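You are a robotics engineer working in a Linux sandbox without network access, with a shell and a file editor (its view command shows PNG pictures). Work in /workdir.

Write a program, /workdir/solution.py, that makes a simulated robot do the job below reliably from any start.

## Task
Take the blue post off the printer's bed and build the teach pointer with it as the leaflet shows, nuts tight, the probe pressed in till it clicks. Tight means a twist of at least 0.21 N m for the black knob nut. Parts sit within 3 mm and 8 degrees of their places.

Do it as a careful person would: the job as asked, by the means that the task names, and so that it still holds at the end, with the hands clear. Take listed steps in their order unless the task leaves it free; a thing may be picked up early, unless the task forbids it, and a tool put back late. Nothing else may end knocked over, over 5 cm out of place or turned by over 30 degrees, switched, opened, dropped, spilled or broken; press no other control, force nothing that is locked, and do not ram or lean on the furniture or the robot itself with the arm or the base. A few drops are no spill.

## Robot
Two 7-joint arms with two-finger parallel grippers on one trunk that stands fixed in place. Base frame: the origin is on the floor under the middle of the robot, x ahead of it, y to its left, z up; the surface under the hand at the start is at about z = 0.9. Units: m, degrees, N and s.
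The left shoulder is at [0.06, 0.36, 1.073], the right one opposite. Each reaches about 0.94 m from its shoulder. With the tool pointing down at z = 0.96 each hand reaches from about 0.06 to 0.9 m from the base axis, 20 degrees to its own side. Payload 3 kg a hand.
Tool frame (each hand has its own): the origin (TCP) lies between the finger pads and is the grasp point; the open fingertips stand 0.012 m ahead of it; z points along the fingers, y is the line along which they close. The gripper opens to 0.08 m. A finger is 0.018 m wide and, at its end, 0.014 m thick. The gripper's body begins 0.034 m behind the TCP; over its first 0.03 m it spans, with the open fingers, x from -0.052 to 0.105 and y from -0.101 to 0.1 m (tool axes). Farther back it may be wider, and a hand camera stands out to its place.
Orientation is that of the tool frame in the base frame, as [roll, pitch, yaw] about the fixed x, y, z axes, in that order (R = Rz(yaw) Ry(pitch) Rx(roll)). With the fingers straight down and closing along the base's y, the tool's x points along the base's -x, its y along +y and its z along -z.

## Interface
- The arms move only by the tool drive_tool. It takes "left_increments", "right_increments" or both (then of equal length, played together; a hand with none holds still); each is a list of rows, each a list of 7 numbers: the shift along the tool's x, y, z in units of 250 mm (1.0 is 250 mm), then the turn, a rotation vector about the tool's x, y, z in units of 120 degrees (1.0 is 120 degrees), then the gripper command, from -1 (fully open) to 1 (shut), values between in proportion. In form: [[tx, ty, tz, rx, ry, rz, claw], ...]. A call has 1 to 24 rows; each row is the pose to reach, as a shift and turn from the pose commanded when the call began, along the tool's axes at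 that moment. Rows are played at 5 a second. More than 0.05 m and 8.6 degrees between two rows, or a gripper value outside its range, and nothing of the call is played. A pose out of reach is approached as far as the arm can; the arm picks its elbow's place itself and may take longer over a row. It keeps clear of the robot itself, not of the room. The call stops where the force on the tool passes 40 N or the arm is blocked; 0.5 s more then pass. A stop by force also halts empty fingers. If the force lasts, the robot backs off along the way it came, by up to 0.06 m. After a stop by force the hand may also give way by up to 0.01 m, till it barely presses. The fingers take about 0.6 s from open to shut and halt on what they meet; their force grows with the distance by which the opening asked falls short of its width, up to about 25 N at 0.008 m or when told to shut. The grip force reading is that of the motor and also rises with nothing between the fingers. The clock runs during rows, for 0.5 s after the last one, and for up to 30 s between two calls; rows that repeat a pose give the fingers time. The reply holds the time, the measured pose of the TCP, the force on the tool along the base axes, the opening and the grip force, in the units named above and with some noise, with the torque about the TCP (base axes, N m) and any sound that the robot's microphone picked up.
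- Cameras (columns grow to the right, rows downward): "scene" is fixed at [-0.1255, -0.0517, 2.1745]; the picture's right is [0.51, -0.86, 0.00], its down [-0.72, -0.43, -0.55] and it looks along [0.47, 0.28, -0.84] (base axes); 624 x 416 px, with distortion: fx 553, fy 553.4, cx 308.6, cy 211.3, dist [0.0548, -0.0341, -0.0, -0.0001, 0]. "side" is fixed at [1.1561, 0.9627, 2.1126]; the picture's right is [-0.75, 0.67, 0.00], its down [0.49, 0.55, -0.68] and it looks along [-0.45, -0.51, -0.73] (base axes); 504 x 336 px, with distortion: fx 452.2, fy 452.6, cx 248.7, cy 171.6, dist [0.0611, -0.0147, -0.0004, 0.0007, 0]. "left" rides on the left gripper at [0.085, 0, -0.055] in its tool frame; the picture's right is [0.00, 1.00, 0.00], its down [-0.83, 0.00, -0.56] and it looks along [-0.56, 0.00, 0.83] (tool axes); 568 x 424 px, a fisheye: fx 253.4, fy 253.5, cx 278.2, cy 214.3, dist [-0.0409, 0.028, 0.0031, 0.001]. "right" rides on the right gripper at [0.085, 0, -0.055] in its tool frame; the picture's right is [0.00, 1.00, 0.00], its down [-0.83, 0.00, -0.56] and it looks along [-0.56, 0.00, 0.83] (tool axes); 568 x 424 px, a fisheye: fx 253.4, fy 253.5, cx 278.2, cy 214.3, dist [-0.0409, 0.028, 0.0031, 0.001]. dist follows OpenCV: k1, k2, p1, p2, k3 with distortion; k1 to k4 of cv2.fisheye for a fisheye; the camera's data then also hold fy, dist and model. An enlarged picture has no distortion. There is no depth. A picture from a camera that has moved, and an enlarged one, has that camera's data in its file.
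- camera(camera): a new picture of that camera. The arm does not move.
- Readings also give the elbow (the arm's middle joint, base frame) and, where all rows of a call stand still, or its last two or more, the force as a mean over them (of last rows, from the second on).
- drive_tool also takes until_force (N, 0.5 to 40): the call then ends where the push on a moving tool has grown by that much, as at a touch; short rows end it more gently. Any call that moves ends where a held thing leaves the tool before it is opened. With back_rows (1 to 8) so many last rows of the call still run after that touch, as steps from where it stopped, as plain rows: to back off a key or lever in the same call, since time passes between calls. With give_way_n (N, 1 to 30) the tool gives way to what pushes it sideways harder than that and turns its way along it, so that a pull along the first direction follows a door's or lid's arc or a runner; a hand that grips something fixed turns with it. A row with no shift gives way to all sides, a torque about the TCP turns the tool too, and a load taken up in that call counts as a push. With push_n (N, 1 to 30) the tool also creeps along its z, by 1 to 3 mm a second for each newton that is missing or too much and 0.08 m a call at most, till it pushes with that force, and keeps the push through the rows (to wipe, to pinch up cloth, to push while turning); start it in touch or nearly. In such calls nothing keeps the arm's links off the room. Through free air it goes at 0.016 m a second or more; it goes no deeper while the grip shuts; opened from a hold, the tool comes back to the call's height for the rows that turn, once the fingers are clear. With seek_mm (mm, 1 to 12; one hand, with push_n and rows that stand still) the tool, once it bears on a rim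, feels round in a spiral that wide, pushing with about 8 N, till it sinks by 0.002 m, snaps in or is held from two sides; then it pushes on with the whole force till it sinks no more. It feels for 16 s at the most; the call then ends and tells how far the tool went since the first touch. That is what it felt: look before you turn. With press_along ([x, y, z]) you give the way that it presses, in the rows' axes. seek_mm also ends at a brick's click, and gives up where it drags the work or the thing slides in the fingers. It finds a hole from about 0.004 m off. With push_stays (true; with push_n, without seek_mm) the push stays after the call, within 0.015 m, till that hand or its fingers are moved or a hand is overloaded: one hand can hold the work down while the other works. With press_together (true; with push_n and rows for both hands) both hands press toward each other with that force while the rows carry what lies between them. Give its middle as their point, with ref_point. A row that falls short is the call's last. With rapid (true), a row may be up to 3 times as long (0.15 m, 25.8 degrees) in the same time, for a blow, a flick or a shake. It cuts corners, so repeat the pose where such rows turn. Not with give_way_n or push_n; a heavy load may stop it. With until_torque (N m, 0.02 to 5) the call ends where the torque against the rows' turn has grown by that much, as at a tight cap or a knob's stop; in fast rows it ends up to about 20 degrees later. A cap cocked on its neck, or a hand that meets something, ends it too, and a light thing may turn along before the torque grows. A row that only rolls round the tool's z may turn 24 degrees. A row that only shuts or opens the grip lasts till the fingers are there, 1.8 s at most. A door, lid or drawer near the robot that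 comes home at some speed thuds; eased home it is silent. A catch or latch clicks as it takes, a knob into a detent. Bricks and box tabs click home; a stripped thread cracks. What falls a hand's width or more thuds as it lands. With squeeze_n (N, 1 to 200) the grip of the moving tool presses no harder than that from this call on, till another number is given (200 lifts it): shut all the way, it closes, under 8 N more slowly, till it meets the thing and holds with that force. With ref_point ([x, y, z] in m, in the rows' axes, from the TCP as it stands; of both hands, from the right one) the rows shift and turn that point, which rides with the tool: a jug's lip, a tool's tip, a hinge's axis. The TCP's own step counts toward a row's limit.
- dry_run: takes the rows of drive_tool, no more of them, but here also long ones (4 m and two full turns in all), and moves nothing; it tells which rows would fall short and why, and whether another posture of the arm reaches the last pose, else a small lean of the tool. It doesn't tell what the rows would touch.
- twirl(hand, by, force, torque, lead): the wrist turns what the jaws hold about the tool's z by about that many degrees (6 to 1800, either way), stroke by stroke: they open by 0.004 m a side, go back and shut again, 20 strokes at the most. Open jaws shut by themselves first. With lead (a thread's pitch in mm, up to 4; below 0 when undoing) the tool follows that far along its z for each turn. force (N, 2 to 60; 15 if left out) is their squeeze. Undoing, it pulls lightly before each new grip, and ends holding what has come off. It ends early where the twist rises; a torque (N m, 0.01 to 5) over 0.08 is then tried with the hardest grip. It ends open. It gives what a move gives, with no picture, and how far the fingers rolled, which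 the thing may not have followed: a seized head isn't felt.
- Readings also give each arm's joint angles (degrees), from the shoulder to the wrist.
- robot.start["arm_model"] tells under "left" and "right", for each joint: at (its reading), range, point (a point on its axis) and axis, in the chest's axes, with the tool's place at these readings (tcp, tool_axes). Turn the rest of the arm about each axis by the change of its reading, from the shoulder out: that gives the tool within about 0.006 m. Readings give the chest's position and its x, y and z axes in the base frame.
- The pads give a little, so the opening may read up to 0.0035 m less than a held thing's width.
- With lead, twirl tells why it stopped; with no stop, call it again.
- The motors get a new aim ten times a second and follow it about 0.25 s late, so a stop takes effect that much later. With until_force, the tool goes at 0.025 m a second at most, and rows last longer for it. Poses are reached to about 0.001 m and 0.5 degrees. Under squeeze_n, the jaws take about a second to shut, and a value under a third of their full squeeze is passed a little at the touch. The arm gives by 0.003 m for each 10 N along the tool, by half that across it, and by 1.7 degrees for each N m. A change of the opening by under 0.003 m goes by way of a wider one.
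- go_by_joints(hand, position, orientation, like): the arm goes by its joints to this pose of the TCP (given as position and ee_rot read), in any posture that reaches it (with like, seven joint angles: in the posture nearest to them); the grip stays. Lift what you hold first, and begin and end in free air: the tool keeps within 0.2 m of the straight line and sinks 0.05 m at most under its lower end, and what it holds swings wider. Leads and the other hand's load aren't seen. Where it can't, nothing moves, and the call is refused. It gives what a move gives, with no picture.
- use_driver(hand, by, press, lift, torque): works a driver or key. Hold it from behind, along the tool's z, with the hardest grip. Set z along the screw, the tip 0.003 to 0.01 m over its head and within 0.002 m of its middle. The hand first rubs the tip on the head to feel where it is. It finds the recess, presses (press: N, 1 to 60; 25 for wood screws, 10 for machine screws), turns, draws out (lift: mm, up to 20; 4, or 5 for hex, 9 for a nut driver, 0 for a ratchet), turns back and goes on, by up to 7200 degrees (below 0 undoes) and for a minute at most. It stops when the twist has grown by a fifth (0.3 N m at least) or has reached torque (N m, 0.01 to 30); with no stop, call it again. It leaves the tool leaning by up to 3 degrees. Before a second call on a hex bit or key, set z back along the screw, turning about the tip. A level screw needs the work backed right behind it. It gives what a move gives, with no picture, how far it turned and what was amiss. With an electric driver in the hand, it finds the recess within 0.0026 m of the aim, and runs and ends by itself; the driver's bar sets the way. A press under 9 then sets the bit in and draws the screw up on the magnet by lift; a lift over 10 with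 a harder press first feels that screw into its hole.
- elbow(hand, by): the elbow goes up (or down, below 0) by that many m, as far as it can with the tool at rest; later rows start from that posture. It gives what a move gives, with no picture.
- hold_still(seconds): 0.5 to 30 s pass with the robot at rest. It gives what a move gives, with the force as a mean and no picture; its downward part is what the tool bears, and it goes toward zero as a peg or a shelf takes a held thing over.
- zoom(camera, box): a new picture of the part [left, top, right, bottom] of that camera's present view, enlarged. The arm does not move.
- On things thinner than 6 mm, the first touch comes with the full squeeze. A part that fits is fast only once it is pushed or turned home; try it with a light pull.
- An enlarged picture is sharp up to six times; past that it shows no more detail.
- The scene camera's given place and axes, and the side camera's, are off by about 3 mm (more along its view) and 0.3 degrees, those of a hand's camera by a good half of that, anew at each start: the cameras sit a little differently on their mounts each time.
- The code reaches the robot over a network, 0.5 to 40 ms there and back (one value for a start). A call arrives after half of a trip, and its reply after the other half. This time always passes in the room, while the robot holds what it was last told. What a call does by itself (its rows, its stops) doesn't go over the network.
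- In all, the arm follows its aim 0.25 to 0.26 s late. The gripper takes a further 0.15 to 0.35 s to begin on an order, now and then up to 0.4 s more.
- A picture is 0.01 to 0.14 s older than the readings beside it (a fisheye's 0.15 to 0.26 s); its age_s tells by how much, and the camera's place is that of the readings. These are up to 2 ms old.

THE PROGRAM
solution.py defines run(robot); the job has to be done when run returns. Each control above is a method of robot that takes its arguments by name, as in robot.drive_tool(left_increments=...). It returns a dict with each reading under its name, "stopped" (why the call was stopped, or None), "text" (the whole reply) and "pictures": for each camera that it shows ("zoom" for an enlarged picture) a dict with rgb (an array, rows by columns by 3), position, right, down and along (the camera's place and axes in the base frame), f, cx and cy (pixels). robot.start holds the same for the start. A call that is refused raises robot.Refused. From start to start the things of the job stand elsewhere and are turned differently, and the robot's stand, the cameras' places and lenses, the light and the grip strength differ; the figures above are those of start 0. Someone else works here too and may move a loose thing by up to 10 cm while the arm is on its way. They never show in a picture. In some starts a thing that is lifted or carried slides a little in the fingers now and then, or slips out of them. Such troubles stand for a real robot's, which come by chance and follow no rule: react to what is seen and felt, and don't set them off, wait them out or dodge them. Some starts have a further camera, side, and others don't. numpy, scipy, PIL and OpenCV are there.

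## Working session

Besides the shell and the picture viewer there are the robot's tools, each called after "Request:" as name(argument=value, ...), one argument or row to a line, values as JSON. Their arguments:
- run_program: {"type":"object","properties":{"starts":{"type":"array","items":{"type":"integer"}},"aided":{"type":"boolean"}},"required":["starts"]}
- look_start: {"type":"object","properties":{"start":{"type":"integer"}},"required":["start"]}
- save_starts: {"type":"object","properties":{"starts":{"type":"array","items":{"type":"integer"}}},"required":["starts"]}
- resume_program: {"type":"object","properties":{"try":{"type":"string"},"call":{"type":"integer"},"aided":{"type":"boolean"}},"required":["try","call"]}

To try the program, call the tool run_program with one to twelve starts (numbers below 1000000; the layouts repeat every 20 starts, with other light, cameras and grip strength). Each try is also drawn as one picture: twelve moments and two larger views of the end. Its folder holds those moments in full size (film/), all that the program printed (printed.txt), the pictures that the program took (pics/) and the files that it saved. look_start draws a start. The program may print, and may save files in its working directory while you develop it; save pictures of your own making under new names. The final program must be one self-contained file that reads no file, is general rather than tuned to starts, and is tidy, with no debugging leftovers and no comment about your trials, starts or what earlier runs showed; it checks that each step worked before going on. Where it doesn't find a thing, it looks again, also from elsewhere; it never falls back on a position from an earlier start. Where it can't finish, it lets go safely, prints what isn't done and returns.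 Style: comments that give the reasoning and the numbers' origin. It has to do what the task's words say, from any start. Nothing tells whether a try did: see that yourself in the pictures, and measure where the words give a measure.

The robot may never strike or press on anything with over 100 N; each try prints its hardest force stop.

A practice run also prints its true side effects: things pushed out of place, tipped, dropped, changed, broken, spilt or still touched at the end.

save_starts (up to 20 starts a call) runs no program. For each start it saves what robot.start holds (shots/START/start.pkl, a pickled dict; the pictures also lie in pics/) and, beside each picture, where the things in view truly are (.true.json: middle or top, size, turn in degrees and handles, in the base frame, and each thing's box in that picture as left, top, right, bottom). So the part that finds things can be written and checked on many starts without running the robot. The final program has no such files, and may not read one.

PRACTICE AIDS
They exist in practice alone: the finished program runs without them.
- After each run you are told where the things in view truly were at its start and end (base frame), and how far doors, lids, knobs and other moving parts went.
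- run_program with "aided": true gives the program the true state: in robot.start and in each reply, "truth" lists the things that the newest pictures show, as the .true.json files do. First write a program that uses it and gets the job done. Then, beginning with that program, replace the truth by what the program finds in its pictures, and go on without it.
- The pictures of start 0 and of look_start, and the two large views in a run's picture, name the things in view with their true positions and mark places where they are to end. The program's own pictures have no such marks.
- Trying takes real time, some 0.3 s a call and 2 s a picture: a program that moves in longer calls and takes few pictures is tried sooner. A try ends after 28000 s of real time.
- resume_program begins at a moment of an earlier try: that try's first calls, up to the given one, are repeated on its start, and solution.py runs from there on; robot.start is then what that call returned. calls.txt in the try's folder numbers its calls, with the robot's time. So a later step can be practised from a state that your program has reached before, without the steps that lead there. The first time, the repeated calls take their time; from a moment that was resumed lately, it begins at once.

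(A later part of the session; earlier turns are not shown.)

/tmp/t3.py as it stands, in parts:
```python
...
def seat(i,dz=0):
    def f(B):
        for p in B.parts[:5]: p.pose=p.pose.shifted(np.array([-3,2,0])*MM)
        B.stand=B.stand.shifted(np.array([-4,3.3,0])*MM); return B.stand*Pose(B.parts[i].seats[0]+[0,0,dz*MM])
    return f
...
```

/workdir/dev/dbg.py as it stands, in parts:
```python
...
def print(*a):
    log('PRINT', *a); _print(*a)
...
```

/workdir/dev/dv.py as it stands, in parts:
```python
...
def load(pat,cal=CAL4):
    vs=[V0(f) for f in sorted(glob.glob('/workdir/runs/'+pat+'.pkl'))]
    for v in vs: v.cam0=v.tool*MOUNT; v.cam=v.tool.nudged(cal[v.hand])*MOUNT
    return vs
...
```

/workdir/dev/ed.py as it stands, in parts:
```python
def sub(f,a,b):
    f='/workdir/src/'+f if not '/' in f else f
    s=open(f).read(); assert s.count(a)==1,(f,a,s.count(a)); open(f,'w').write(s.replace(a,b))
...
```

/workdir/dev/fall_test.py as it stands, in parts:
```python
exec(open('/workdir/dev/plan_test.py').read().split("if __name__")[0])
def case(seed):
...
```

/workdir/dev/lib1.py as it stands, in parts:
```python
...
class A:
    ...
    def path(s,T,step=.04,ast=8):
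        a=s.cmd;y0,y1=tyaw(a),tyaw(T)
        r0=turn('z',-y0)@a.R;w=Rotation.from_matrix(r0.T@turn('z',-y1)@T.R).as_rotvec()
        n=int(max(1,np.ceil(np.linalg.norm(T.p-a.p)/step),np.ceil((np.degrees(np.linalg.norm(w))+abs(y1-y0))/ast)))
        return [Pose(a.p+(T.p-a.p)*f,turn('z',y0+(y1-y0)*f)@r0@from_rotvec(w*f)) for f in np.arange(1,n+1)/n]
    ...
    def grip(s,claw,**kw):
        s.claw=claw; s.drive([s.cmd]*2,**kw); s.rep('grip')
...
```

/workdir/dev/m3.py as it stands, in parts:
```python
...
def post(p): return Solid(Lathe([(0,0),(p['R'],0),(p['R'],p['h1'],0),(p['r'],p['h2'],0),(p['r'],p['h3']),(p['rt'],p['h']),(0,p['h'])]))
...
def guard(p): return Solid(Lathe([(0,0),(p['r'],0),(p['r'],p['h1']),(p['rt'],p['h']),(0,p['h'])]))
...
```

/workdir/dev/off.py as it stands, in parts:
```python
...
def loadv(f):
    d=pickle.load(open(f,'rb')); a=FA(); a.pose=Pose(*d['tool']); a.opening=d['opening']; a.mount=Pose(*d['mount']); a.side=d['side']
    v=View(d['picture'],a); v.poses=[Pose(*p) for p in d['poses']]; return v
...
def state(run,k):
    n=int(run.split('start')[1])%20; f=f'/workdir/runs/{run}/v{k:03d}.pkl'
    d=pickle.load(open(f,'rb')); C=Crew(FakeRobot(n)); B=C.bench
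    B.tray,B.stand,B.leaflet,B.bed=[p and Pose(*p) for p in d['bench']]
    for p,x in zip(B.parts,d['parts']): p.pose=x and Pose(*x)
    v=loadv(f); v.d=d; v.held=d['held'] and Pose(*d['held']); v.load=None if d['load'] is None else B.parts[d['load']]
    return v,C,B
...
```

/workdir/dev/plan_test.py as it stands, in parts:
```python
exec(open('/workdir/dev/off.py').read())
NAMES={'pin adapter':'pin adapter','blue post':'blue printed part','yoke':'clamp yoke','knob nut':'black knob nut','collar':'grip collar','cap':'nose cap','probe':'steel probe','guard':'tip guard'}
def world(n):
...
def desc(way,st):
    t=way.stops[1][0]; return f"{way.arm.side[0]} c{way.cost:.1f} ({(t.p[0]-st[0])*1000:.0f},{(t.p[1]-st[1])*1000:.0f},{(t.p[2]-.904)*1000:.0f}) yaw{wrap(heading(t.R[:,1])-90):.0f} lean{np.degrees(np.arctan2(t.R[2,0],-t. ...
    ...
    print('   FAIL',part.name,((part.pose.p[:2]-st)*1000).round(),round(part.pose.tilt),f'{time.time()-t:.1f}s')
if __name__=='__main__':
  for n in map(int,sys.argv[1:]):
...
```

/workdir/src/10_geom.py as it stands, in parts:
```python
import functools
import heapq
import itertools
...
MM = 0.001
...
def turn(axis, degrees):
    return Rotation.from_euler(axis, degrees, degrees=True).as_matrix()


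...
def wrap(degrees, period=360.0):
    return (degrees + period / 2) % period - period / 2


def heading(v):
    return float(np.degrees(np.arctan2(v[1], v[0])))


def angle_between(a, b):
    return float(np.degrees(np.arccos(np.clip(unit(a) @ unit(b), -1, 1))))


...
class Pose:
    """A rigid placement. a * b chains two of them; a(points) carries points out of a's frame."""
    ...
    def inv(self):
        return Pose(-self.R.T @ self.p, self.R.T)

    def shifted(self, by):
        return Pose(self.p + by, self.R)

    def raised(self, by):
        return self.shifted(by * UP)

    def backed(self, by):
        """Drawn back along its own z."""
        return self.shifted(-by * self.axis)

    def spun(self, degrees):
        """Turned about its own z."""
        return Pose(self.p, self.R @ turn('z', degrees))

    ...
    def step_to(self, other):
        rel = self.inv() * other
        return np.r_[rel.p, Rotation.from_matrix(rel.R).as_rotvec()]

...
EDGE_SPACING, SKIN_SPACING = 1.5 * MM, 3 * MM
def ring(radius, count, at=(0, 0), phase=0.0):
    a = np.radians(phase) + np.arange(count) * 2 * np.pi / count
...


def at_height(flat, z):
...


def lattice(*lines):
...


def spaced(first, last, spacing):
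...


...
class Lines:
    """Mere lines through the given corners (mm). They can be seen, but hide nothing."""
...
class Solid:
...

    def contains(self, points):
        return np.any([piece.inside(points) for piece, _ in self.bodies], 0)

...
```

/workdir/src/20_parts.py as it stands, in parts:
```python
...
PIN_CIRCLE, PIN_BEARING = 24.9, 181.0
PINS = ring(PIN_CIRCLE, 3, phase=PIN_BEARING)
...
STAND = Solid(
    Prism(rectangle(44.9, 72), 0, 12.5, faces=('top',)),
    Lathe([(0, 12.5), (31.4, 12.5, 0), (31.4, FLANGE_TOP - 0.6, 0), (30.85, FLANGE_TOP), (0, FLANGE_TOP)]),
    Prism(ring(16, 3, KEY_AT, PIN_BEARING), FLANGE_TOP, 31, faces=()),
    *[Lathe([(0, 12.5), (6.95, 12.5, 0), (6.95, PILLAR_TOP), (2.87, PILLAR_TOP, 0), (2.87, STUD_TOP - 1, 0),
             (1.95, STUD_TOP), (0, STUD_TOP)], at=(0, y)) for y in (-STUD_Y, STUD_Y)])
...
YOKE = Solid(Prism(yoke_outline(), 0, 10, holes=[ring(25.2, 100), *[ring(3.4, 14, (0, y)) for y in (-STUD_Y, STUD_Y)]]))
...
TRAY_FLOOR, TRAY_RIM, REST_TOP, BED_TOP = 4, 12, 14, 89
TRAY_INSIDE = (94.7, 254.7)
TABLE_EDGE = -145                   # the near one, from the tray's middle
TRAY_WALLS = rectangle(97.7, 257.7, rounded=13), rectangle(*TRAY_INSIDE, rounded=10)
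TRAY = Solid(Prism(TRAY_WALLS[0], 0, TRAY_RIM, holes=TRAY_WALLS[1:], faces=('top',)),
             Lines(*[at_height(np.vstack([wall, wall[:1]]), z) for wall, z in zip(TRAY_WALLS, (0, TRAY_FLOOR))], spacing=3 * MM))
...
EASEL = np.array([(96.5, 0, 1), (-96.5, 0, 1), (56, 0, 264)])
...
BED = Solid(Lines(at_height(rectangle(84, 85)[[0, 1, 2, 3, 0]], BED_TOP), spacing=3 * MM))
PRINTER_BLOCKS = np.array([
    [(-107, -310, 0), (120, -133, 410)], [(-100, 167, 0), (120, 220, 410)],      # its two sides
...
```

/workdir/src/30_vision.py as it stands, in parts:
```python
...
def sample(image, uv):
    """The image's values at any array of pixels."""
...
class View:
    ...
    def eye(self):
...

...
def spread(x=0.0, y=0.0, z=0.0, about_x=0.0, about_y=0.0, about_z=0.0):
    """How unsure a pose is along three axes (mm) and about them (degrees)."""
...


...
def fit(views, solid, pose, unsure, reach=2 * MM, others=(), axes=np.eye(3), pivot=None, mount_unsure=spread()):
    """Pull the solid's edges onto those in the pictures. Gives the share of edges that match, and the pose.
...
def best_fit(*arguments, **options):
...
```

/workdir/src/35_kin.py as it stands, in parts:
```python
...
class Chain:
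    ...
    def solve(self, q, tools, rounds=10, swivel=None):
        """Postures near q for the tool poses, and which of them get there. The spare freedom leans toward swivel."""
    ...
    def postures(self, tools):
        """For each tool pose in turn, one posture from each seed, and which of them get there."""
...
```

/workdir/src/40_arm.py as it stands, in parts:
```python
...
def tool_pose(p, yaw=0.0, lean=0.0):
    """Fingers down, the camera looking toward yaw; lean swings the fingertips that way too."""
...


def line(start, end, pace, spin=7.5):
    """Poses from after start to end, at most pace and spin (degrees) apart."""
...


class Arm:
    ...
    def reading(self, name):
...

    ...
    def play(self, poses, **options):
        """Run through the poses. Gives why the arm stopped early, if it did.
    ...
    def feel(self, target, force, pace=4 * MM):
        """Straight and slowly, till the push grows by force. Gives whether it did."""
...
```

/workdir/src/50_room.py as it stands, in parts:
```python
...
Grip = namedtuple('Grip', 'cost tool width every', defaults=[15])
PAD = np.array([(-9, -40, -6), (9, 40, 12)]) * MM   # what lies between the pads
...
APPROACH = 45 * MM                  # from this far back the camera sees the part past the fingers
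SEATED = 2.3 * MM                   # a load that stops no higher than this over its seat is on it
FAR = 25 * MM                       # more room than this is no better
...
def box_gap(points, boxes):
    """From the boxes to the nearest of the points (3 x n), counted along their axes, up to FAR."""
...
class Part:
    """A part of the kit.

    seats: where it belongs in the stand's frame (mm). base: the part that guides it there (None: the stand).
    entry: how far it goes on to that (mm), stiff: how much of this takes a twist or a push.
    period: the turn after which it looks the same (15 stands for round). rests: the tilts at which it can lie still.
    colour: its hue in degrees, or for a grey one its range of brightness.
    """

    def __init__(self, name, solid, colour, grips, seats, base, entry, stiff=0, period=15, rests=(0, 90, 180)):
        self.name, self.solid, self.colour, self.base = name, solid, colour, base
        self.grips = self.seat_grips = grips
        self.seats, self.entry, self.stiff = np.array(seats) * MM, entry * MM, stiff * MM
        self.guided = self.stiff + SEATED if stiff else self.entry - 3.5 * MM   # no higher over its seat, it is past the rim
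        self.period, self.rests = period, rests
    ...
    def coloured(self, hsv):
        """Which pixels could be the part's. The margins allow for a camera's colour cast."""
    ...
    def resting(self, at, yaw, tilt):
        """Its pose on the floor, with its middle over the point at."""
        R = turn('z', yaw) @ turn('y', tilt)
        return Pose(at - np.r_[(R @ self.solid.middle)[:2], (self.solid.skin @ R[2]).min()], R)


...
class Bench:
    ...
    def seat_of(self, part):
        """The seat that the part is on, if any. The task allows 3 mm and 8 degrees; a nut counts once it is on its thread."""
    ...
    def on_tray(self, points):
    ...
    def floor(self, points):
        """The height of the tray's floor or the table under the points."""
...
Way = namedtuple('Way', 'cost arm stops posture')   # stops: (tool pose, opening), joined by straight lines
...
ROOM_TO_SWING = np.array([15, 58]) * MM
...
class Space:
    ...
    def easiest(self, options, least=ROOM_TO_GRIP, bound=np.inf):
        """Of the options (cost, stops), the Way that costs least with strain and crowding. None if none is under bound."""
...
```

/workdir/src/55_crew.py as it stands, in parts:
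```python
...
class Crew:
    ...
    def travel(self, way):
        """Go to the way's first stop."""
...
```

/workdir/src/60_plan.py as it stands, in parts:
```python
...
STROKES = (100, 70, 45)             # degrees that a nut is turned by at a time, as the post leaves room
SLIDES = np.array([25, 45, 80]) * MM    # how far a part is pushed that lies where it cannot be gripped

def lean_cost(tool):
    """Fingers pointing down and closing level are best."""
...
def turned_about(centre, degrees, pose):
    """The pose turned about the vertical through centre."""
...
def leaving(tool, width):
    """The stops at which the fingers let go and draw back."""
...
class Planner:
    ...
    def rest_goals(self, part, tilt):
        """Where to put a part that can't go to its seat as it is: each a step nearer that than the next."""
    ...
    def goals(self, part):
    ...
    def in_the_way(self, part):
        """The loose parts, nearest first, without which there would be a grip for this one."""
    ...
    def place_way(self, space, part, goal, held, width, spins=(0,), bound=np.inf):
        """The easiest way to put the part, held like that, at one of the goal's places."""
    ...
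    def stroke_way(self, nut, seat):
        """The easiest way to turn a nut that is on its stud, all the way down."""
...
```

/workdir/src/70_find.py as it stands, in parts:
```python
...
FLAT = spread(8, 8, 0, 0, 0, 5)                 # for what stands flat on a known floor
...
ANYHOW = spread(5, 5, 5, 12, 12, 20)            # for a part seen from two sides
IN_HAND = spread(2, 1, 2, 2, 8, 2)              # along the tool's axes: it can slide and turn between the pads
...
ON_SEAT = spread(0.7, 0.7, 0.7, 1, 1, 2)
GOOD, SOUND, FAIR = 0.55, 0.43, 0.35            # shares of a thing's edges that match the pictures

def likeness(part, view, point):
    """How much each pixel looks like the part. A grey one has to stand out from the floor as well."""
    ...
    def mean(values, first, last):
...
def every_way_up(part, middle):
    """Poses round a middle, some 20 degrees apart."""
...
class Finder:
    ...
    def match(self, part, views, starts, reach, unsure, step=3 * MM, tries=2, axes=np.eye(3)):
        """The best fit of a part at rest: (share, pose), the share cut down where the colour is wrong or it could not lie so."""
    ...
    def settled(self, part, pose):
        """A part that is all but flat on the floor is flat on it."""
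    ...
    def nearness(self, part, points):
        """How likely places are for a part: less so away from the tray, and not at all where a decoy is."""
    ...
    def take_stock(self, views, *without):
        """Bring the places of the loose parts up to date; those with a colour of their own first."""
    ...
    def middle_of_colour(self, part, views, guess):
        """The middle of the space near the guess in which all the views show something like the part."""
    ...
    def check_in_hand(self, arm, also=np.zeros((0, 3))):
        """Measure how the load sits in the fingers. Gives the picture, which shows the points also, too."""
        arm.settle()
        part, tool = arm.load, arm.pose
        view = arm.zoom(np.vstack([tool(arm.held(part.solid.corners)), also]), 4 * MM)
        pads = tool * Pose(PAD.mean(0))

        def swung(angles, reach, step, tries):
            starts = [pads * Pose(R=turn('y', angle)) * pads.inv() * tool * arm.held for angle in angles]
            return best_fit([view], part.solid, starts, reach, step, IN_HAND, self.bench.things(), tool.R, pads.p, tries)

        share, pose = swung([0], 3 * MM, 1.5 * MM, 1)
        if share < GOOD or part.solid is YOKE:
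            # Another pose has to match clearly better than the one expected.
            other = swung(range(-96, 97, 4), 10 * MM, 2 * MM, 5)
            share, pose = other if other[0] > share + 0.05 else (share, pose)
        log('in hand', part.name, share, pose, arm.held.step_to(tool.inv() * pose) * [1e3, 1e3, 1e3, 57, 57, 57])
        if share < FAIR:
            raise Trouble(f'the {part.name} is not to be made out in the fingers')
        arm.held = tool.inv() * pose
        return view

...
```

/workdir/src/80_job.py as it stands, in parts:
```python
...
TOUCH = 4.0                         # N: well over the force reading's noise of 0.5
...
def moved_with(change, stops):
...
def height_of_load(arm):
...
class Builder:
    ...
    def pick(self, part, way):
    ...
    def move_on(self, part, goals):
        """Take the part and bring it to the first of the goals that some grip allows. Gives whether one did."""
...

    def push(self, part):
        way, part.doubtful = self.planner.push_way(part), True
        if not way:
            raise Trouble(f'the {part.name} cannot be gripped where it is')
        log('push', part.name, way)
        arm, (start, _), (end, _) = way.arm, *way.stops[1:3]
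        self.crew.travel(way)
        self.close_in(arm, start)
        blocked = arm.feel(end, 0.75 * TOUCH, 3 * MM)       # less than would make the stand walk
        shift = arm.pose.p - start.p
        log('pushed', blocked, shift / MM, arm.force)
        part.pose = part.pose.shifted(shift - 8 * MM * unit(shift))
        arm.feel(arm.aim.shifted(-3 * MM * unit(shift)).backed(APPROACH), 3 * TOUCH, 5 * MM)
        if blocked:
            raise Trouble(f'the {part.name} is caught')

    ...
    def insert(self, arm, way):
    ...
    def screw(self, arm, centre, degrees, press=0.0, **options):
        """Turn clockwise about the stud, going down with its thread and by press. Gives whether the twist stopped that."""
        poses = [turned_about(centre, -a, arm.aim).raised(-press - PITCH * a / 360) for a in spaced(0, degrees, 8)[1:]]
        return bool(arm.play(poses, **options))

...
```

View /tmp/m.png

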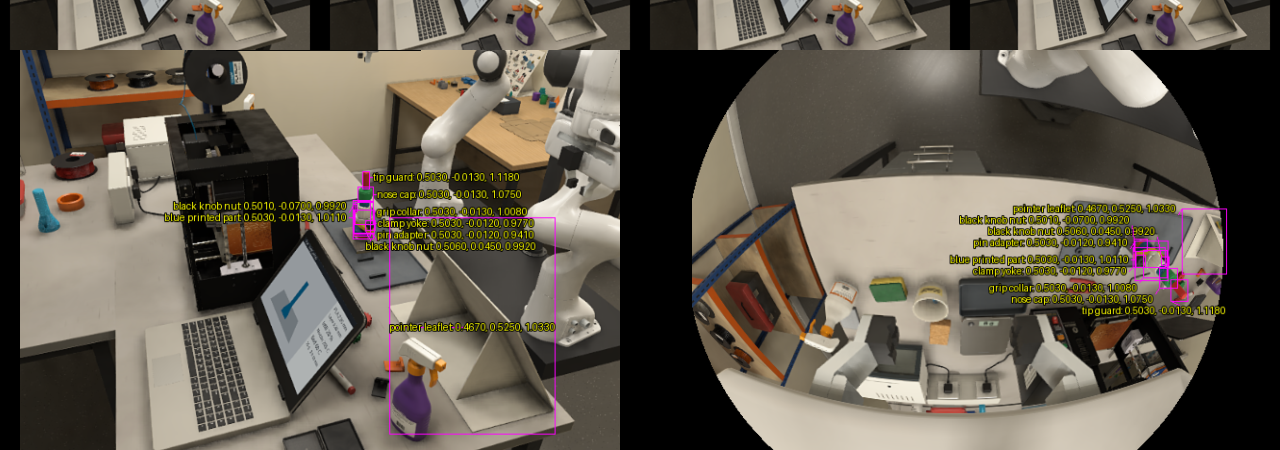

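```bash
cd /workdir; cp -r src old/src6; awk 'length>120 && $0 !~ /^ *log\(/ {n++} END{print n}' src/*.py; awk 'length>120 && $0 !~ /^ *log\(/ {print FILENAME":"FNR":"length": "$0}' src/*.py | sed 's/src\///' | cut -c1-220; python -m pyflakes --version; python -m black --version
```

```text
82
10_geom.py:196:124:         self.skin = self.at + np.vstack([at_height(ring(r, 4 + 4 * int(1.6 * r / SKIN_SPACING)), z) for r, z, _ in section])
20_parts.py:67:129:              Lines(*[at_height(np.vstack([wall, wall[:1]]), z) for wall, z in zip(TRAY_WALLS, (0, TRAY_FLOOR))], spacing=3 * MM))
20_parts.py:78:126: LEAFLET_SKIN = np.vstack([Lines(EASEL[[1, 2, 0][:2 + (y > 45)]] + (0, y, 0), spacing=5 * MM).skin for y in range(0, 421, 12)])
30_vision.py:99:125:         """Which pixels the things (solid, pose) cover, as far as they are within that distance, with a margin round them."""
30_vision.py:132:123:         merit = np.where((here > before) & (here >= after), np.sqrt(here) * np.exp(-0.5 * (steps / (0.6 * reach)) ** 2), 0)
30_vision.py:138:130:         dn, dt = (np.linalg.norm(sample(self.image, found + d) - sample(self.image, found - d), axis=1) for d in (normals, along))
30_vision.py:152:129:                 cv2.GaussianBlur(cv2.dilate(strength * np.abs(np.cos(direction - k * np.pi / 12)) ** 16, disc), (0, 0), blur / 2)
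30_vision.py:166:123:     """Slide each start pose in the directions, within reach, to where most edges show. Gives (score, pose), best first."""
35_kin.py:13:127:     SEEDS = np.radians([(0, 0, swivel, 110, twist, 70, 0) for swivel, twist in [(0, 0), (0, 70), (0, -70), (40, 0), (-40, 0)]])
35_kin.py:32:127:             R = R @ (np.eye(3) + np.multiply.outer(np.sin(angle), cross) + np.multiply.outer(1 - np.cos(angle), cross @ cross))
35_kin.py:48:122:             step = pull + (J.transpose(0, 2, 1) @ np.linalg.solve(damped, error[..., None] - J @ pull[..., None]))[..., 0]
35_kin.py:71:122:         """A cost for postures: 1 for each joint at its margin, fading out 35 degrees from it, and a little for twists."""
40_arm.py:21:127:     """One arm with its hand and camera. load is the part in the fingers, held its pose in the tool frame, width the grip's."""
40_arm.py:43:123:         return Pose(self.reading('position'), Rotation.from_euler('xyz', self.reading('ee_rot'), degrees=True).as_matrix())
40_arm.py:77:129:             rows = [np.r_[step[:3] / 0.25, np.degrees(step[3:]) / 120, self.claw].tolist() for step in map(first.step_to, batch)]
40_arm.py:82:134:                     self.aim = min([first, *way], key=lambda pose: np.linalg.norm(pose.step_to(self.pose) * [1, 1, 1, 0.1, 0.1, 0.1]))
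50_room.py:54:125:         self.guided = self.stiff + SEATED if stiff else self.entry - 3.5 * MM   # no higher over its seat, it is past the rim
50_room.py:56:124:         self.pose, self.doubtful = None, True                               # doubtful: to be looked at before anything else
50_room.py:80:138:     by_two_pins = [Grip(1.5 + 0.03 * abs(lean), tool_pose(np.r_[PINS[1:].mean(0), 12.8 + 0.17 * abs(lean)] * MM, PIN_BEARING + flip, lean)
50_room.py:146:121:         others = [other.pose.p for other in self.parts if other.solid is part.solid and other is not part and other.pose]
50_room.py:151:126:         """The seat that the part is on, if any. The task allows 3 mm and 8 degrees; a nut counts once it is on its thread."""
50_room.py:161:121:         """Which points are seen against the table, and not in or behind the printer or the leaflet with its pictures."""
50_room.py:168:127:         """Whether the part could stay like that: over the table, not sunk into anything, and lying on or against something."""
50_room.py:170:130:         if ((points[:, 2] - self.floor(points)).min() < -5.5 * MM or self.tray.inv()(pose(part.solid.middle))[0] < TABLE_EDGE * MM
50_room.py:220:128:             gaps.append([self.tree.query(load, distance_upper_bound=FAR)[0].min(), (load[:, 2] - self.bench.floor(load)).min()])
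50_room.py:224:129:             gaps.append([box_gap(R.T @ (self.points[:, first:last] - p), boxes) - doubt, (corners[:, 2] - floor(corners)).min()])
50_room.py:232:124:         return np.where(reached & (gaps > 5 * MM), self.arm.chain.strain(postures) + 10 * MM / np.maximum(gaps, MM), np.inf)
50_room.py:236:125:         between = [(pose, opening) for (a, _), (b, opening) in zip(stops, stops[1:]) for pose in line(a, b, 15 * MM, 8)[:-1]]
50_room.py:246:123:         """Of the options (cost, stops), the Way that costs least with strain and crowding. None if none is under bound."""
50_room.py:249:121:         # The cheap tests come first: the room at the second stop, which is the narrowest, then the posture at the first.
50_room.py:255:122:         strains = (self.strain(postures, reached) + 0.05 * np.abs(postures - arm.joints).max(1)).reshape(len(options), -1)
50_room.py:281:141:             for cell, price, pose, posture, strain in zip(map(tuple, cell + steps), prices, tools, postures, self.strain(postures, reached)):
50_room.py:307:122:         return (all((self.gaps(Pose(p[i], R[i]), self.arm.opening, load) >= ROOM_TO_SWING).all() for i in likeliest_first)
50_room.py:311:123:         """To the way's first stop: the poses out of here, the postures to swing through, and the poses that lead in there.
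55_crew.py:37:134:             self.travel(Way(0, arm, [(place, arm.opening)], postures[np.where(reached, arm.chain.strain(postures), np.inf).argmin()]))
55_crew.py:41:122:         """The easiest way for one of the arms; the one at work is preferred. options_of(space) gives an arm's options."""
60_plan.py:63:124:         return cKDTree(np.vstack([pose(solid.skin)[:, :2] for solid, pose in self.bench.things(part) if solid is not TRAY]))
60_plan.py:66:123:         """The freest spots on the tray, for the part to rest at that tilt; away from here and from parts needed sooner."""
60_plan.py:80:127:         headings, places = [yaw for yaw in range(0, 360, 30) if not lying or abs(wrap(yaw - heading(part.pose.axis))) > 50], []
60_plan.py:93:131:         for (yaw, (along, out)), over in itertools.product(zip((0, 90, 180, 270), [TRAY_INSIDE, TRAY_INSIDE[::-1]] * 2), (46, 33)):
60_plan.py:125:123:         loose = [other for other in self.bench.parts if other is not part and other.pose and other not in self.bench.built]
60_plan.py:134:124:         """Directions and lengths by which the part can be slid: (cost, bearing, length). Room beside and over it counts."""
60_plan.py:142:140:             met = [part.solid.contains(part.pose.shifted(k * shift + 2 * MM * UP).inv()(near)).sum() for k in spaced(0, 1, 4 * MM / length)]
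60_plan.py:146:130:                 yield 60 * MM / (beside + 10 * MM) - over / (20 * MM) + 8 - 2 * bench.on_tray(own + shift).mean(), bearing, length
60_plan.py:149:126:         """The easiest way to slide the part to more room, with shut fingers that come down behind it or in the yoke's eye."""
60_plan.py:158:121:             for offset, z, yaw, lean in itertools.product(offsets, heights, range(0, 360, 90), (0, 20, -20, 35, 47, 58)):
60_plan.py:162:141:                 options.append((cost + lean_cost(start), [(pose, 0) for pose in (start.backed(APPROACH), start, end, end.backed(APPROACH))]))
60_plan.py:178:136:         return space.easiest([(lean_cost(tool), leaving(tool, grip.width)[::-1] + [(tool, grip.width), (tool.raised(lift), grip.width)])
60_plan.py:191:126:                     options += [(total + rank, stops + [(end, width)] + leaving(end, width)) for rank, end in enumerate(ends)]
60_plan.py:197:121:         """The way to grip the part from which it can be put at one of the goal's places, both with the least trouble."""
60_plan.py:207:121:                 place = pick and self.place_way(space, part, goal, grip.tool.inv(), grip.width, there, bound - pick.cost)
60_plan.py:220:139:             options = [(lean_cost(tool) + rank, leaving(tool, grip.width)[::-1] + leaving(turned_about(seat.p, -stroke, tool), grip.width))
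70_find.py:26:125:         sums += [(part.coloured(view.hsv)[inner].sum(), inner.sum()), (likeness(part, view, pose.p)[band].sum(), band.sum())]
70_find.py:76:124:                     clear = space.tree.query(middle + np.outer(np.linspace(radius + 15 * MM, distance, 20), sight))[0].min()
70_find.py:106:121:                 return best_fit(views, solid, [place.spun(yaw) for yaw in range(-20, 21, 4)], reach, step, FLAT, tries=3)
70_find.py:133:122:             share, bench.stand = fit(views, STAND, bench.stand, FLAT, 4 * MM, mount_unsure=spread(0, 0, 0, 0.3, 0.3, 0.3))
70_find.py:139:122:         """The rim's many close lines leave a fit unsure by 3 mm, so the stand tells more, provided it is in its place."""
70_find.py:153:124:             on_bed, bench.bed = best_fit(views, BED, [bench.bed.spun(yaw) for yaw in (-6, -3, 0, 3, 6)], 0.03, 3 * MM, FLAT)
70_find.py:168:129:         """The best fit of a part at rest: (share, pose), the share cut down where the colour is wrong or it could not lie so."""
70_find.py:189:140:             flat = Pose(np.r_[middle[:2], self.bench.floor(middle)] - np.r_[(R @ part.solid.middle)[:2], (part.solid.skin @ R[2]).min()], R)
70_find.py:197:124:         """Pictures from high up that together cover the tray and the table round it; from other sides than earlier ones."""
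70_find.py:200:146:             tiles = [self.bench.tray(lattice(np.linspace(-0.105, 0.105, 5) + x, np.linspace(-0.115, 0.115, 5) + y, [0])) for x in (-0.045, 0.135)]
70_find.py:206:126:         """Places on the floor where the pictures show something like the part that is not yet known: (how much so, place)."""
70_find.py:213:135:             return cv2.GaussianBlur(values.reshape(len(xs), len(ys), -1), (0, 0), 0.4 * part.solid.radius / step).reshape(values.shape)
70_find.py:240:122:             likely = likely * ((solid is not part.solid) | (np.linalg.norm((points - place)[..., :2], axis=-1) > 20 * MM))
70_find.py:258:129:             starts = [part.resting(spot, yaw, tilt) for tilt in tilts for yaw in (range(0, 360, 20) if tilt % 180 else headings)]
70_find.py:263:138:                 found.append((share * self.nearness(part, pose(part.solid.middle)) * heat ** 0.5 * (1 if pose.tilt < 20 else 0.85), pose))
70_find.py:276:123:             part.pose = known if known and score < (FAIR if part.doubtful else GOOD) else pose and self.settled(part, pose)
70_find.py:295:133:             other = self.match(part, views, every_way_up(part, self.middle_of_colour(part, views, guess)), 3 * step, ANYHOW, step, 8)
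70_find.py:357:121:             return best_fit([view], part.solid, starts, reach, step, IN_HAND, self.bench.things(), tool.R, pads.p, tries)
70_find.py:373:121:         """Whether the pictures show the part on its seat. Its guide centres it, so it is its height that is in doubt."""
80_job.py:85:127:             stops = [(tool * held * arm.held.inv(), opening) for tool, opening in moved_with(place * planned.inv(), way.stops)]
80_job.py:155:122:         """The seat as the picture shows it: over the part that guides it there, and turned like that where it matters."""
80_job.py:158:142:             share, base = fit([view], part.base.solid, part.base.pose, spread(0.7, 0.7, 0, 0, 0, 1), 2 * MM, bench.things(part.base) + others)
80_job.py:194:123:         """Straight down to the level, feeling round for the way in where the load stops on a rim. Gives how high it stays.
80_job.py:200:123:         arm.feel(arm.aim.raised(level + part.stiff - beyond - height_of_load(arm)), TOUCH, (1.2 if part.stiff else 2) * MM)
80_job.py:226:123:         """Turn clockwise about the stud, going down with its thread and by press. Gives whether the twist stopped that."""
80_job.py:231:123:         """Turn the nut, which is on the stud's tip, on to the thread. Gives whether it then holds against a light pull."""
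80_job.py:233:131:         self.screw(arm, (arm.pose * arm.held).p, angle_between(stops[1][0].R[:, 1], stops[2][0].R[:, 1]), press, until_torque=0.15)
80_job.py:336:130:         if self.bench.bed.inv()(post.pose.p)[0] > -0.12 and not self.move_on(post, self.planner.rest_goals(post, post.pose.tilt)):
80_job.py:342:132:         if not any(self.move_on(other, self.planner.rest_goals(other, other.pose.tilt)) for other in self.planner.in_the_way(part)):
80_job.py:346:132:         """One step with the part that is due: to its seat if it can go there as it lies, else to where it can be gripped better."""
python3.13: No module named pyflakes
python3.13: No module named black
```

```bash
cd /workdir; cat > /tmp/e.py <<'EOF'
R = {}
def r(f, n, text, count=1): R.setdefault(f, []).append((n, count, text.strip('\n')))
f='10_geom.py'
r(f,196,'''
        circles = [at_height(ring(r, 4 + 4 * int(1.6 * r / SKIN_SPACING)), z) for r, z, _ in section]
        self.skin = self.at + np.vstack(circles)''')
f='20_parts.py'
r(f,67,'''
             Lines(*[at_height(np.vstack([wall, wall[:1]]), z) for wall, z in zip(TRAY_WALLS, (0, TRAY_FLOOR))],
                   spacing=3 * MM))''')
r(f,78,'''
LEAFLET_SKIN = np.vstack([Lines(EASEL[[1, 2, 0][:2 + (y > 45)]] + (0, y, 0), spacing=5 * MM).skin
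                          for y in range(0, 421, 12)])''')
f='30_vision.py'
r(f,99,'''        """Which pixels the things (solid, pose) cover, with a margin, as far as they are within that distance."""''')
r(f,132,'''
        closeness = np.exp(-0.5 * (steps / (0.6 * reach)) ** 2)
        merit = np.where((here > before) & (here >= after), np.sqrt(here) * closeness, 0)''')
r(f,138,'''
        dn, dt = (np.linalg.norm(sample(self.image, found + d) - sample(self.image, found - d), axis=1)
                  for d in (normals, along))''')
r(f,151,'''
            edges = [strength * np.abs(np.cos(direction - k * np.pi / 12)) ** 16 for k in range(12)]
            self.blur = blur
            self.responses = np.float32([cv2.GaussianBlur(cv2.dilate(edge, disc), (0, 0), blur / 2) for edge in edges])''',3)
r(f,166,'''    """Slide each start pose in the directions, within reach, to where most edges show: (score, pose), best first."""''')
f='35_kin.py'
r(f,13,'''
    SEEDS = np.radians([(0, 0, swivel, 110, twist, 70, 0)
                        for swivel, twist in [(0, 0), (0, 70), (0, -70), (40, 0), (-40, 0)]])''')
r(f,31,'''
            cross, angle = np.cross(np.eye(3), axis), angle[:, None, None]
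            R = R @ (np.eye(3) + np.sin(angle) * cross + (1 - np.cos(angle)) * (cross @ cross))''',2)
r(f,48,'''
            rest = error[..., None] - J @ pull[..., None]
            step = pull + (J.transpose(0, 2, 1) @ np.linalg.solve(damped, rest))[..., 0]''')
r(f,71,'''        """A cost for postures: 1 for each joint at its margin, gone 35 degrees from it, and a little for twists."""''')
f='40_arm.py'
r(f,21,'''
    """One arm with its hand and camera.

    load is the part in the fingers, held its pose in the tool frame, and width that of the grip.
    """''')
r(f,43,'''
        R = Rotation.from_euler('xyz', self.reading('ee_rot'), degrees=True).as_matrix()
        return Pose(self.reading('position'), R)''')
r(f,77,'''
            rows = [np.r_[step[:3] / 0.25, np.degrees(step[3:]) / 120, self.claw].tolist()
                    for step in map(first.step_to, batch)]''')
r(f,82,'''
                    here, weights = self.pose, [1, 1, 1, 0.1, 0.1, 0.1]
                    self.aim = min([first, *way], key=lambda pose: np.linalg.norm(pose.step_to(here) * weights))''')
f='50_room.py'
r(f,54,'''
        self.guided = self.stiff + SEATED if stiff else self.entry - 3.5 * MM''')
r(f,56,'''
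        self.pose, self.doubtful = None, True               # doubtful: to be looked at before anything else
        self.twist, self.tries = 0.0, 0                     # of a nut
        self.spins = [0] if solid is YOKE else range(0, period, 15)         # all others can be gripped all round''',3)
r(f,80,'''
    by_two_pins = []
    for flip, lean in itertools.product((0, 180), (0, 10, -10)):
        tips = tool_pose(np.r_[PINS[1:].mean(0), 12.8 + 0.17 * abs(lean)] * MM, PIN_BEARING + flip, lean)
        by_two_pins.append(Grip(1.5 + 0.03 * abs(lean), tips.backed(12 * MM), 48.5 * MM, 120))''',2)
r(f,146,'''
        others = [other.pose.p for other in self.parts
                  if other.solid is part.solid and other is not part and other.pose]''')
r(f,151,'''        """The seat that the part is on, if any; a nut may still be high up. The task allows 3 mm and 8 degrees."""''')
r(f,161,'''        """Which points are seen against the table, and not in or behind the printer or the leaflet's pictures."""''')
r(f,168,'''        """Whether the part could stay like that: over the table, sunk into nothing, lying on or against something."""''')
r(f,170,'''
        if ((points[:, 2] - self.floor(points)).min() < -5.5 * MM
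                or self.tray.inv()(pose(part.solid.middle))[0] < TABLE_EDGE * MM''')
r(f,220,'''
            gaps.append([self.tree.query(load, distance_upper_bound=FAR)[0].min(),
                         (load[:, 2] - self.bench.floor(load)).min()])''')
r(f,224,'''
            gaps.append([box_gap(R.T @ (self.points[:, first:last] - p), boxes) - doubt,
                         (corners[:, 2] - floor(corners)).min()])''')
r(f,232,'''
        costs = self.arm.chain.strain(postures) + 10 * MM / np.maximum(gaps, MM)
        return np.where(reached & (gaps > 5 * MM), costs, np.inf)''')
r(f,236,'''
        between = [(pose, opening) for (a, _), (b, opening) in zip(stops, stops[1:])
                   for pose in line(a, b, 15 * MM, 8)[:-1]]''')
r(f,246,'''        """Of the options (cost, stops), the Way that costs least with strain and crowding, if one is under bound."""''')
r(f,249,'''        # The cheap tests come first: the room at the second stop, the narrowest, then the posture at the first.''')
r(f,255,'''
        strains = self.strain(postures, reached) + 0.05 * np.abs(postures - arm.joints).max(1)
        strains = strains.reshape(len(options), -1)''')
r(f,281,'''
            neighbours = zip(map(tuple, cell + steps), prices, tools, postures, self.strain(postures, reached))
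            for cell, price, pose, posture, strain in neighbours:''')
r(f,307,'''
        gaps = (self.gaps(Pose(p[i], R[i]), self.arm.opening, load) for i in likeliest_first)
        return all((gap >= ROOM_TO_SWING).all() for gap in gaps) and np.isfinite(self.strain(postures, True)).all()''',2)
r(f,311,'''        """To the way's first stop: the poses out of here, the postures to swing through, and the poses in there.''')
f='55_crew.py'
r(f,37,'''
            posture = postures[np.where(reached, arm.chain.strain(postures), np.inf).argmin()]
            self.travel(Way(0, arm, [(place, arm.opening)], posture))''')
r(f,41,'''        """The easiest way for one of the arms, rather the one at work. options_of(space) gives an arm's options."""''')
f='60_plan.py'
r(f,63,'''
        things = [(solid, pose) for solid, pose in self.bench.things(part) if solid is not TRAY]
        return cKDTree(np.vstack([pose(solid.skin)[:, :2] for solid, pose in things]))''')
r(f,66,'''        """The freest spots on the tray for the part to rest at that tilt; away from here and from parts due sooner."""''')
r(f,80,'''
        headings = [yaw for yaw in range(0, 360, 30) if not lying or abs(wrap(yaw - heading(part.pose.axis))) > 50]
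        places = []''')
r(f,93,'''
        sides = zip((0, 90, 180, 270), [TRAY_INSIDE, TRAY_INSIDE[::-1]] * 2)
        for (yaw, (along, out)), over in itertools.product(sides, (46, 33)):''')
r(f,125,'''        loose = [other for other in self.bench.parts if other.pose and other not in (part, *self.bench.built)]''')
r(f,134,'''        """How the part can be slid: (cost, bearing, length). What counts is the room beside and over it then."""''')
r(f,142,'''
            poses = [part.pose.shifted(k * shift).raised(2 * MM) for k in spaced(0, 1, 4 * MM / length)]
            met = [part.solid.contains(pose.inv()(near)).sum() for pose in poses]''')
r(f,146,'''
                off_tray = 1 - bench.on_tray(own + shift).mean()
                yield 60 * MM / (beside + 10 * MM) + (120 * MM - over) / (20 * MM) + 2 * off_tray, bearing, length''')
r(f,149,'''        """The easiest way to slide the part to more room, with shut fingers behind it or in the yoke's eye."""''')
r(f,158,'''            for offset, z, yaw, lean in itertools.product(offsets, heights, range(0, 360, 90), PUSHING_LEANS):''')
r(f,162,'''
                stops = [(pose, 0) for pose in (start.backed(APPROACH), start, end, end.backed(APPROACH))]
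                options.append((cost + lean_cost(start), stops))''')
r(f,177,'''
        tools, width = [pose * grip.tool for pose in poses], grip.width
        options = [(lean_cost(tool), leaving(tool, width)[::-1] + [(tool, width), (tool.raised(lift), width)])
                   for tool in tools]
        return space.easiest(options, bound=bound)''',3)
r(f,191,'''
                    options += [(total + rank, stops + [(end, width)] + leaving(end, width))
                                for rank, end in enumerate(ends)]''')
r(f,197,'''        """The way to grip the part from which it can be put at one of the goal's places, both at the least cost."""''')
r(f,207,'''
                place = pick and self.place_way(space, part, goal, grip.tool.inv(), grip.width, there,
                                                bound - pick.cost)''')
r(f,220,'''
            options = []
            for tool, (rank, stroke) in itertools.product([pose * grip.tool for pose in poses], enumerate(STROKES)):
                stops = leaving(tool, grip.width)[::-1] + leaving(turned_about(seat.p, -stroke, tool), grip.width)
                options.append((lean_cost(tool) + rank, stops))''',2)
f='70_find.py'
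r(f,26,'''
        sums += [(part.coloured(view.hsv)[inner].sum(), inner.sum()),
                 (likeness(part, view, pose.p)[band].sum(), band.sum())]''')
r(f,76,'''
                    ray = middle + np.outer(np.linspace(radius + 15 * MM, distance, 20), sight)
                    clear = space.tree.query(ray)[0].min()''')
r(f,106,'''
                starts = [place.spun(yaw) for yaw in range(-20, 21, 4)]
                return best_fit(views, solid, starts, reach, step, FLAT, tries=3)''')
r(f,133,'''            share, bench.stand = fit(views, STAND, bench.stand, FLAT, 4 * MM, mount_unsure=CAMERA_AIM)''')
r(f,139,'''        """The rim's many close lines leave a fit unsure by 3 mm, so the stand tells more, if it is in its place."""''')
r(f,153,'''
            starts = [bench.bed.spun(yaw) for yaw in (-6, -3, 0, 3, 6)]
            on_bed, bench.bed = best_fit(views, BED, starts, 0.03, 3 * MM, FLAT)''')
r(f,168,'''        """The best fit of a part at rest: (share, pose). A wrong colour or an impossible pose cuts the share down."""''')
r(f,189,'''            flat = part.solid.standing(np.r_[middle[:2], self.bench.floor(middle)], R)''')
r(f,197,'''        """Pictures from high up that cover the tray and the table round it; from other sides than earlier ones."""''')
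r(f,200,'''
            tile = lattice(np.linspace(-0.105, 0.105, 5), np.linspace(-0.115, 0.115, 5), [0])
            tiles = [self.bench.tray(tile + (x, y, 0)) for x in (-0.045, 0.135)]''')
r(f,206,'''        """Places on the floor where the pictures show something new that is like the part: (how much so, place)."""''')
r(f,213,'''
            sigma = 0.4 * part.solid.radius / step
            return cv2.GaussianBlur(values.reshape(len(xs), len(ys), -1), (0, 0), sigma).reshape(values.shape)''')
r(f,240,'''
            if solid is part.solid:
                likely = likely * (np.linalg.norm((points - place)[..., :2], axis=-1) > 20 * MM)''')
r(f,258,'''
            starts = [part.resting(spot, yaw, tilt) for tilt in tilts
                      for yaw in (range(0, 360, 20) if tilt % 180 else headings)]''')
r(f,263,'''
                likely = self.nearness(part, pose(part.solid.middle)) * heat ** 0.5 * (1 if pose.tilt < 20 else 0.85)
                found.append((share * likely, pose))''')
r(f,276,'''
            stays = known and score < (FAIR if part.doubtful else GOOD)
            part.pose = known if stays else pose and self.settled(part, pose)''')
r(f,295,'''
            starts = every_way_up(part, self.middle_of_colour(part, views, guess))
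            other = self.match(part, views, starts, 3 * step, ANYHOW, step, 8)''')
r(f,357,'''            return best_fit([view], part.solid, starts, reach, step, IN_HAND, things, tool.R, pads.p, tries)''')
r(f,373,'''        """Whether the pictures show the part on its seat. Its guide centres it, so only its height is in doubt."""''')
f='80_job.py'
r(f,85,'''
            regrip = held * arm.held.inv()
            stops = [(tool * regrip, opening) for tool, opening in moved_with(place * planned.inv(), way.stops)]''')
r(f,155,'''        """The seat as the picture shows it: over the part that guides it there, turned like that if it matters."""''')
r(f,158,'''
            share, base = fit([view], part.base.solid, part.base.pose, spread(0.7, 0.7, 0, 0, 0, 1), 2 * MM,
                              bench.things(part.base) + others)''')
r(f,194,'''        """Straight down to the level, feeling for the way in where the load stops on a rim. Gives how high it stays.''')
r(f,200,'''
        pace = (1.2 if part.stiff else 2) * MM
        arm.feel(arm.aim.raised(level + part.stiff - beyond - height_of_load(arm)), TOUCH, pace)''')
r(f,226,'''        """Turn clockwise about the stud, going down with its thread and by press."""''')
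r(f,231,'''        """Turn the nut from the stud's tip on to the thread. Gives whether it then holds against a light pull."""''')
r(f,233,'''
        stroke = angle_between(stops[1][0].R[:, 1], stops[2][0].R[:, 1])
        self.screw(arm, (arm.pose * arm.held).p, stroke, press, until_torque=0.15)''')
r(f,336,'''
        on_bed = self.bench.bed.inv()(post.pose.p)[0] > PRINTER_FRONT * MM
        if on_bed and not self.put_aside(post):''')
r(f,342,'''        if not any(self.put_aside(other) for other in self.planner.in_the_way(part)):''')
r(f,346,'''        """One step with the part that is due: to its seat if it can go there as it lies, else to a better place."""''')
for f, edits in R.items():
    L = open('/workdir/src/'+f).read().split('\n')
    for n, c, t in sorted(edits, reverse=True):
        old = L[n-1:n-1+c]
        assert max(map(len, old)) > 120, (f, n, old)
        if c > 1: print(f, n, '\n'.join(x[:110] for x in old), sep='\n')
        L[n-1:n-1+c] = t.split('\n')
    open('/workdir/src/'+f, 'w').write('\n'.join(L))
import sys; sys.path.insert(0,'dev')
from ed import *
sub('10_geom.py', '''    def contains(self, points):''', '''    def standing(self, at, R):
        """Its pose when turned by R, with its middle over the point at and its lowest point level with that."""
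        return Pose(at - np.r_[(R @ self.middle)[:2], (self.skin @ R[2]).min()], R)

    def contains(self, points):''')
between('50_room.py', '''        R = turn('z', yaw) @ turn('y', tilt)''', '\n\ndef kit', '''        return self.solid.standing(at, turn('z', yaw) @ turn('y', tilt))
''')
sub('50_room.py', '''stiff: how much of this takes a twist or a push.
''', '''stiff: how much of this takes a twist or a push.
    guided: no higher than this over its seat, the part is past the rim of what guides it.
''')
sub('60_plan.py', "SLIDES = ", "PUSHING_LEANS = (0, 20, -20, 35, 47, 58)    # degrees; beyond these the hand's camera or cable box meets the floor\nSLIDES = ")
sub('70_find.py', "GOOD, SOUND", "CAMERA_AIM = spread(0, 0, 0, 0.3, 0.3, 0.3)     # the task says by how much a camera may sit askew\nGOOD, SOUND")
sub('70_find.py', "        pads = tool * Pose(PAD.mean(0))\n", "        pads, things = tool * Pose(PAD.mean(0)), self.bench.things()\n")
sub('20_parts.py', "PRINTER_BLOCKS = ", "PRINTER_FRONT = -120\nPRINTER_BLOCKS = ")
sub('80_job.py', "        return bool(arm.play(poses, **options))", "        arm.play(poses, **options)")
sub('80_job.py', '''    def push(self, part):''', '''    def put_aside(self, part):
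        return self.move_on(part, self.planner.rest_goals(part, part.pose.tilt))

    def push(self, part):''')
sub('10_geom.py', 'import functools\n', '''"""Takes the blue post off the printer's bed and builds the teach pointer with it.

The leaflet's order is: pin adapter, blue post, yoke, two knob nuts (tight), collar, cap, probe (till it clicks), guard.

The hands' cameras do all the seeing. Each thing is a solid whose edges are fitted to the pictures: first from afar,
again just before the fingers close, and once more in the fingers, over its seat. Grips and ways are chosen by trying
the hand's shape against all that has been found. The last millimetres go by touch. Every step is checked; one that
fails raises Trouble, after which the part is looked for anew and the step is tried another way.

Lengths are in metres and angles in degrees, unless a comment says otherwise.
"""
import functools
''')
EOF
python /tmp/e.py | head -70; sh dev/mk.sh; awk 'length>120 && $0 !~ /^ *log\(/ {print FILENAME":"FNR":"length": "$0}' src/*.py
```

```text
30_vision.py
151
            self.blur, self.responses = blur, np.array([
                cv2.GaussianBlur(cv2.dilate(strength * np.abs(np.cos(direction - k * np.pi / 12)) ** 16, disc)
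                for k in range(12)], np.float32)
35_kin.py
31
            cross = np.cross(np.eye(3), axis)
            R = R @ (np.eye(3) + np.multiply.outer(np.sin(angle), cross) + np.multiply.outer(1 - np.cos(angle)
50_room.py
307
        return (all((self.gaps(Pose(p[i], R[i]), self.arm.opening, load) >= ROOM_TO_SWING).all() for i in like
                and np.isfinite(self.strain(postures, True)).all())
50_room.py
80
    by_two_pins = [Grip(1.5 + 0.03 * abs(lean), tool_pose(np.r_[PINS[1:].mean(0), 12.8 + 0.17 * abs(lean)] * M
                        .backed(12 * MM), 48.5 * MM, 120) for flip in (0, 180) for lean in (0, 10, -10)]
50_room.py
56
        self.pose, self.doubtful = None, True                               # doubtful: to be looked at before
        self.twist, self.tries = 0.0, 0                                     # of a nut
        self.spins = [0] if solid is YOKE else range(0, period, 15)         # all others can be gripped all ro
60_plan.py
220
            options = [(lean_cost(tool) + rank, leaving(tool, grip.width)[::-1] + leaving(turned_about(seat.p,
                       for tool in [pose * grip.tool for pose in poses] for rank, stroke in enumerate(STROKES)
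60_plan.py
177
        tools = [pose * grip.tool for pose in poses]
        return space.easiest([(lean_cost(tool), leaving(tool, grip.width)[::-1] + [(tool, grip.width), (tool.r
                              for tool in tools], bound=bound)
```

```bash
cd /workdir; cat > dev/final.py <<'EOF'
"""src without the log lines -> given file; lists undefined and unused names."""
import ast, builtins, glob, re, sys, symtable, collections
text = ''.join(open(f).read() for f in sorted(glob.glob('/workdir/src/*.py')))
text = ''.join(l for l in text.splitlines(True) if not re.match(r'\s*log\(', l))
open(sys.argv[1], 'w').write(text)
tree = ast.parse(text); top = symtable.symtable(text, 'x', 'exec')
defined = {s.get_name() for s in top.get_symbols() if s.is_assigned() or s.is_imported() or s.is_namespace()}
def walk(t):
    for s in t.get_symbols():
        if s.is_global() and s.is_referenced() and s.get_name() not in defined and not hasattr(builtins, s.get_name()): print('undefined', s.get_name(), 'in', t.get_name())
    for c in t.get_children(): walk(c)
walk(top)
loads = collections.Counter(n.id for n in ast.walk(tree) if isinstance(n, ast.Name) and isinstance(n.ctx, ast.Load))
attrs = collections.Counter(n.attr for n in ast.walk(tree) if isinstance(n, ast.Attribute) and isinstance(n.ctx, ast.Load))
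print('unused globals', [n for n in defined if not loads[n] and n != 'run'])
print('unused methods/attrs', sorted({m.name for c in tree.body if isinstance(c, ast.ClassDef) for m in c.body if isinstance(m, ast.FunctionDef) and not attrs[m.name] and not m.name.startswith('__')}
      | {n.attr for n in ast.walk(tree) if isinstance(n, ast.Attribute) and isinstance(n.ctx, ast.Store) and not attrs[n.attr]}))
for fn in ast.walk(tree):
    if isinstance(fn, ast.FunctionDef):
        used = {n.id for n in ast.walk(fn) if isinstance(n, ast.Name) and isinstance(n.ctx, ast.Load)}
        names = {n.id for n in ast.walk(fn) if isinstance(n, ast.Name) and isinstance(n.ctx, ast.Store)} | {a.arg for a in fn.args.args}
        if names - used - {'_', 'self'}: print('unused in', fn.name, names - used - {'_', 'self'})
print(len(text.splitlines()), 'lines; longest', max(map(len, text.splitlines())))
EOF
python dev/final.py /tmp/final.py
cat > /tmp/reg.py <<'EOF'
import sys
src=sys.argv[1]
exec(open('/workdir/dev/off.py').read().replace('/workdir/src/',src))
exec(open('/workdir/dev/plan_test.py').read().split("if __name__")[0].split('\n',1)[1])
v,C,B=state('040_start119',15); F=Finder(C)
views=[loadv(f'/workdir/runs/040_start119/v{k:03d}.pkl') for k in range(8,16)]
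F.take_stock(views,B.parts[1]); print([p.pose and (p.pose.p*1000).round(2).tolist() for p in B.parts])
v,C,B=state('040_start119',33); F=Finder(C); p=B.parts[1]; s,q=F.match(p,[v],[p.pose],.008,FLAT,.002); print(s,q.p,p.pose.yaw,q.yaw)
r,C,B,st=world(7); P=Planner(B,C.arms); step(C,P,B.parts[1],P.rest_goals(B.parts[1],0),st)
for part in B.parts[:4]:
    g=step(C,P,part,P.goals(part),st)
    if not g.is_seat: step(C,P,part,P.goals(part),st)
    B.built.append(part)
print(desc(P.stroke_way(part,B.seat_of(part)),st))
EOF
export OMP_NUM_THREADS=1; python /tmp/reg.py /workdir/old/src6/ > /tmp/a.txt 2>&1 & python /tmp/reg.py /workdir/src/ > /tmp/b.txt 2>&1; wait; cat /tmp/b.txt | cut -c1-200; diff <(sed -E 's/[0-9.]+s//g' /tmp/a.txt) <(sed -E 's/[0-9.]+s//g' /tmp/b.txt) && echo same
```

```text
unused globals []
unused methods/attrs []
unused in edges {'eye'}
unused in edges {'eye'}
unused in pick_way {'part'}
unused in find_post_on_bed {'on_bed'}
2284 lines; longest 120
[[499.74, 219.49, 904.0], None, [585.54, 190.08, 914.47], [577.06, -244.4, 900.0], [430.26, 100.8, 906.08], [580.16, -105.33, 904.0], [495.23, 139.91, 904.0], [580.33, -175.54, 904.0], [466.11, 34.57,
0.5750577367205543 [ 0.5  -0.17  0.9 ] -44.8378276024539 -68.76549187754652
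   blue post    g0 r c4.4 (344,7,201) yaw0 lean57 -> r c2.0 (-53,-196,116) yaw135 lean57 4.8s d d
   pin adapter  g0 r c1.2 (-52,178,25) yaw81 lean-0 -> r c0.4 (-6,-11,51) yaw61 lean-0 7.1s d d
   blue post    g0 l c0.4 (-55,-195,118) yaw-105 lean0 -> l c0.2 (0,0,156) yaw-120 lean0 3.1s d d d
   yoke         g1 l c2.7 (35,160,26) yaw-90 lean-0 -> l c1.1 (-71,-180,21) yaw-0 lean-4 3.9s d d
   yoke         g0 l c1.6 (-137,-180,18) yaw0 lean8 -> l c1.4 (0,66,75) yaw-90 lean12 0.6s d d
   knob nut     g0 r c4.2 (-92,-1,21) yaw-3 lean20 -> r c2.6 (2,-60,99) yaw135 lean20 5.6s d d d
l c1.9 (4,-61,98) yaw-30 lean-33
same
```

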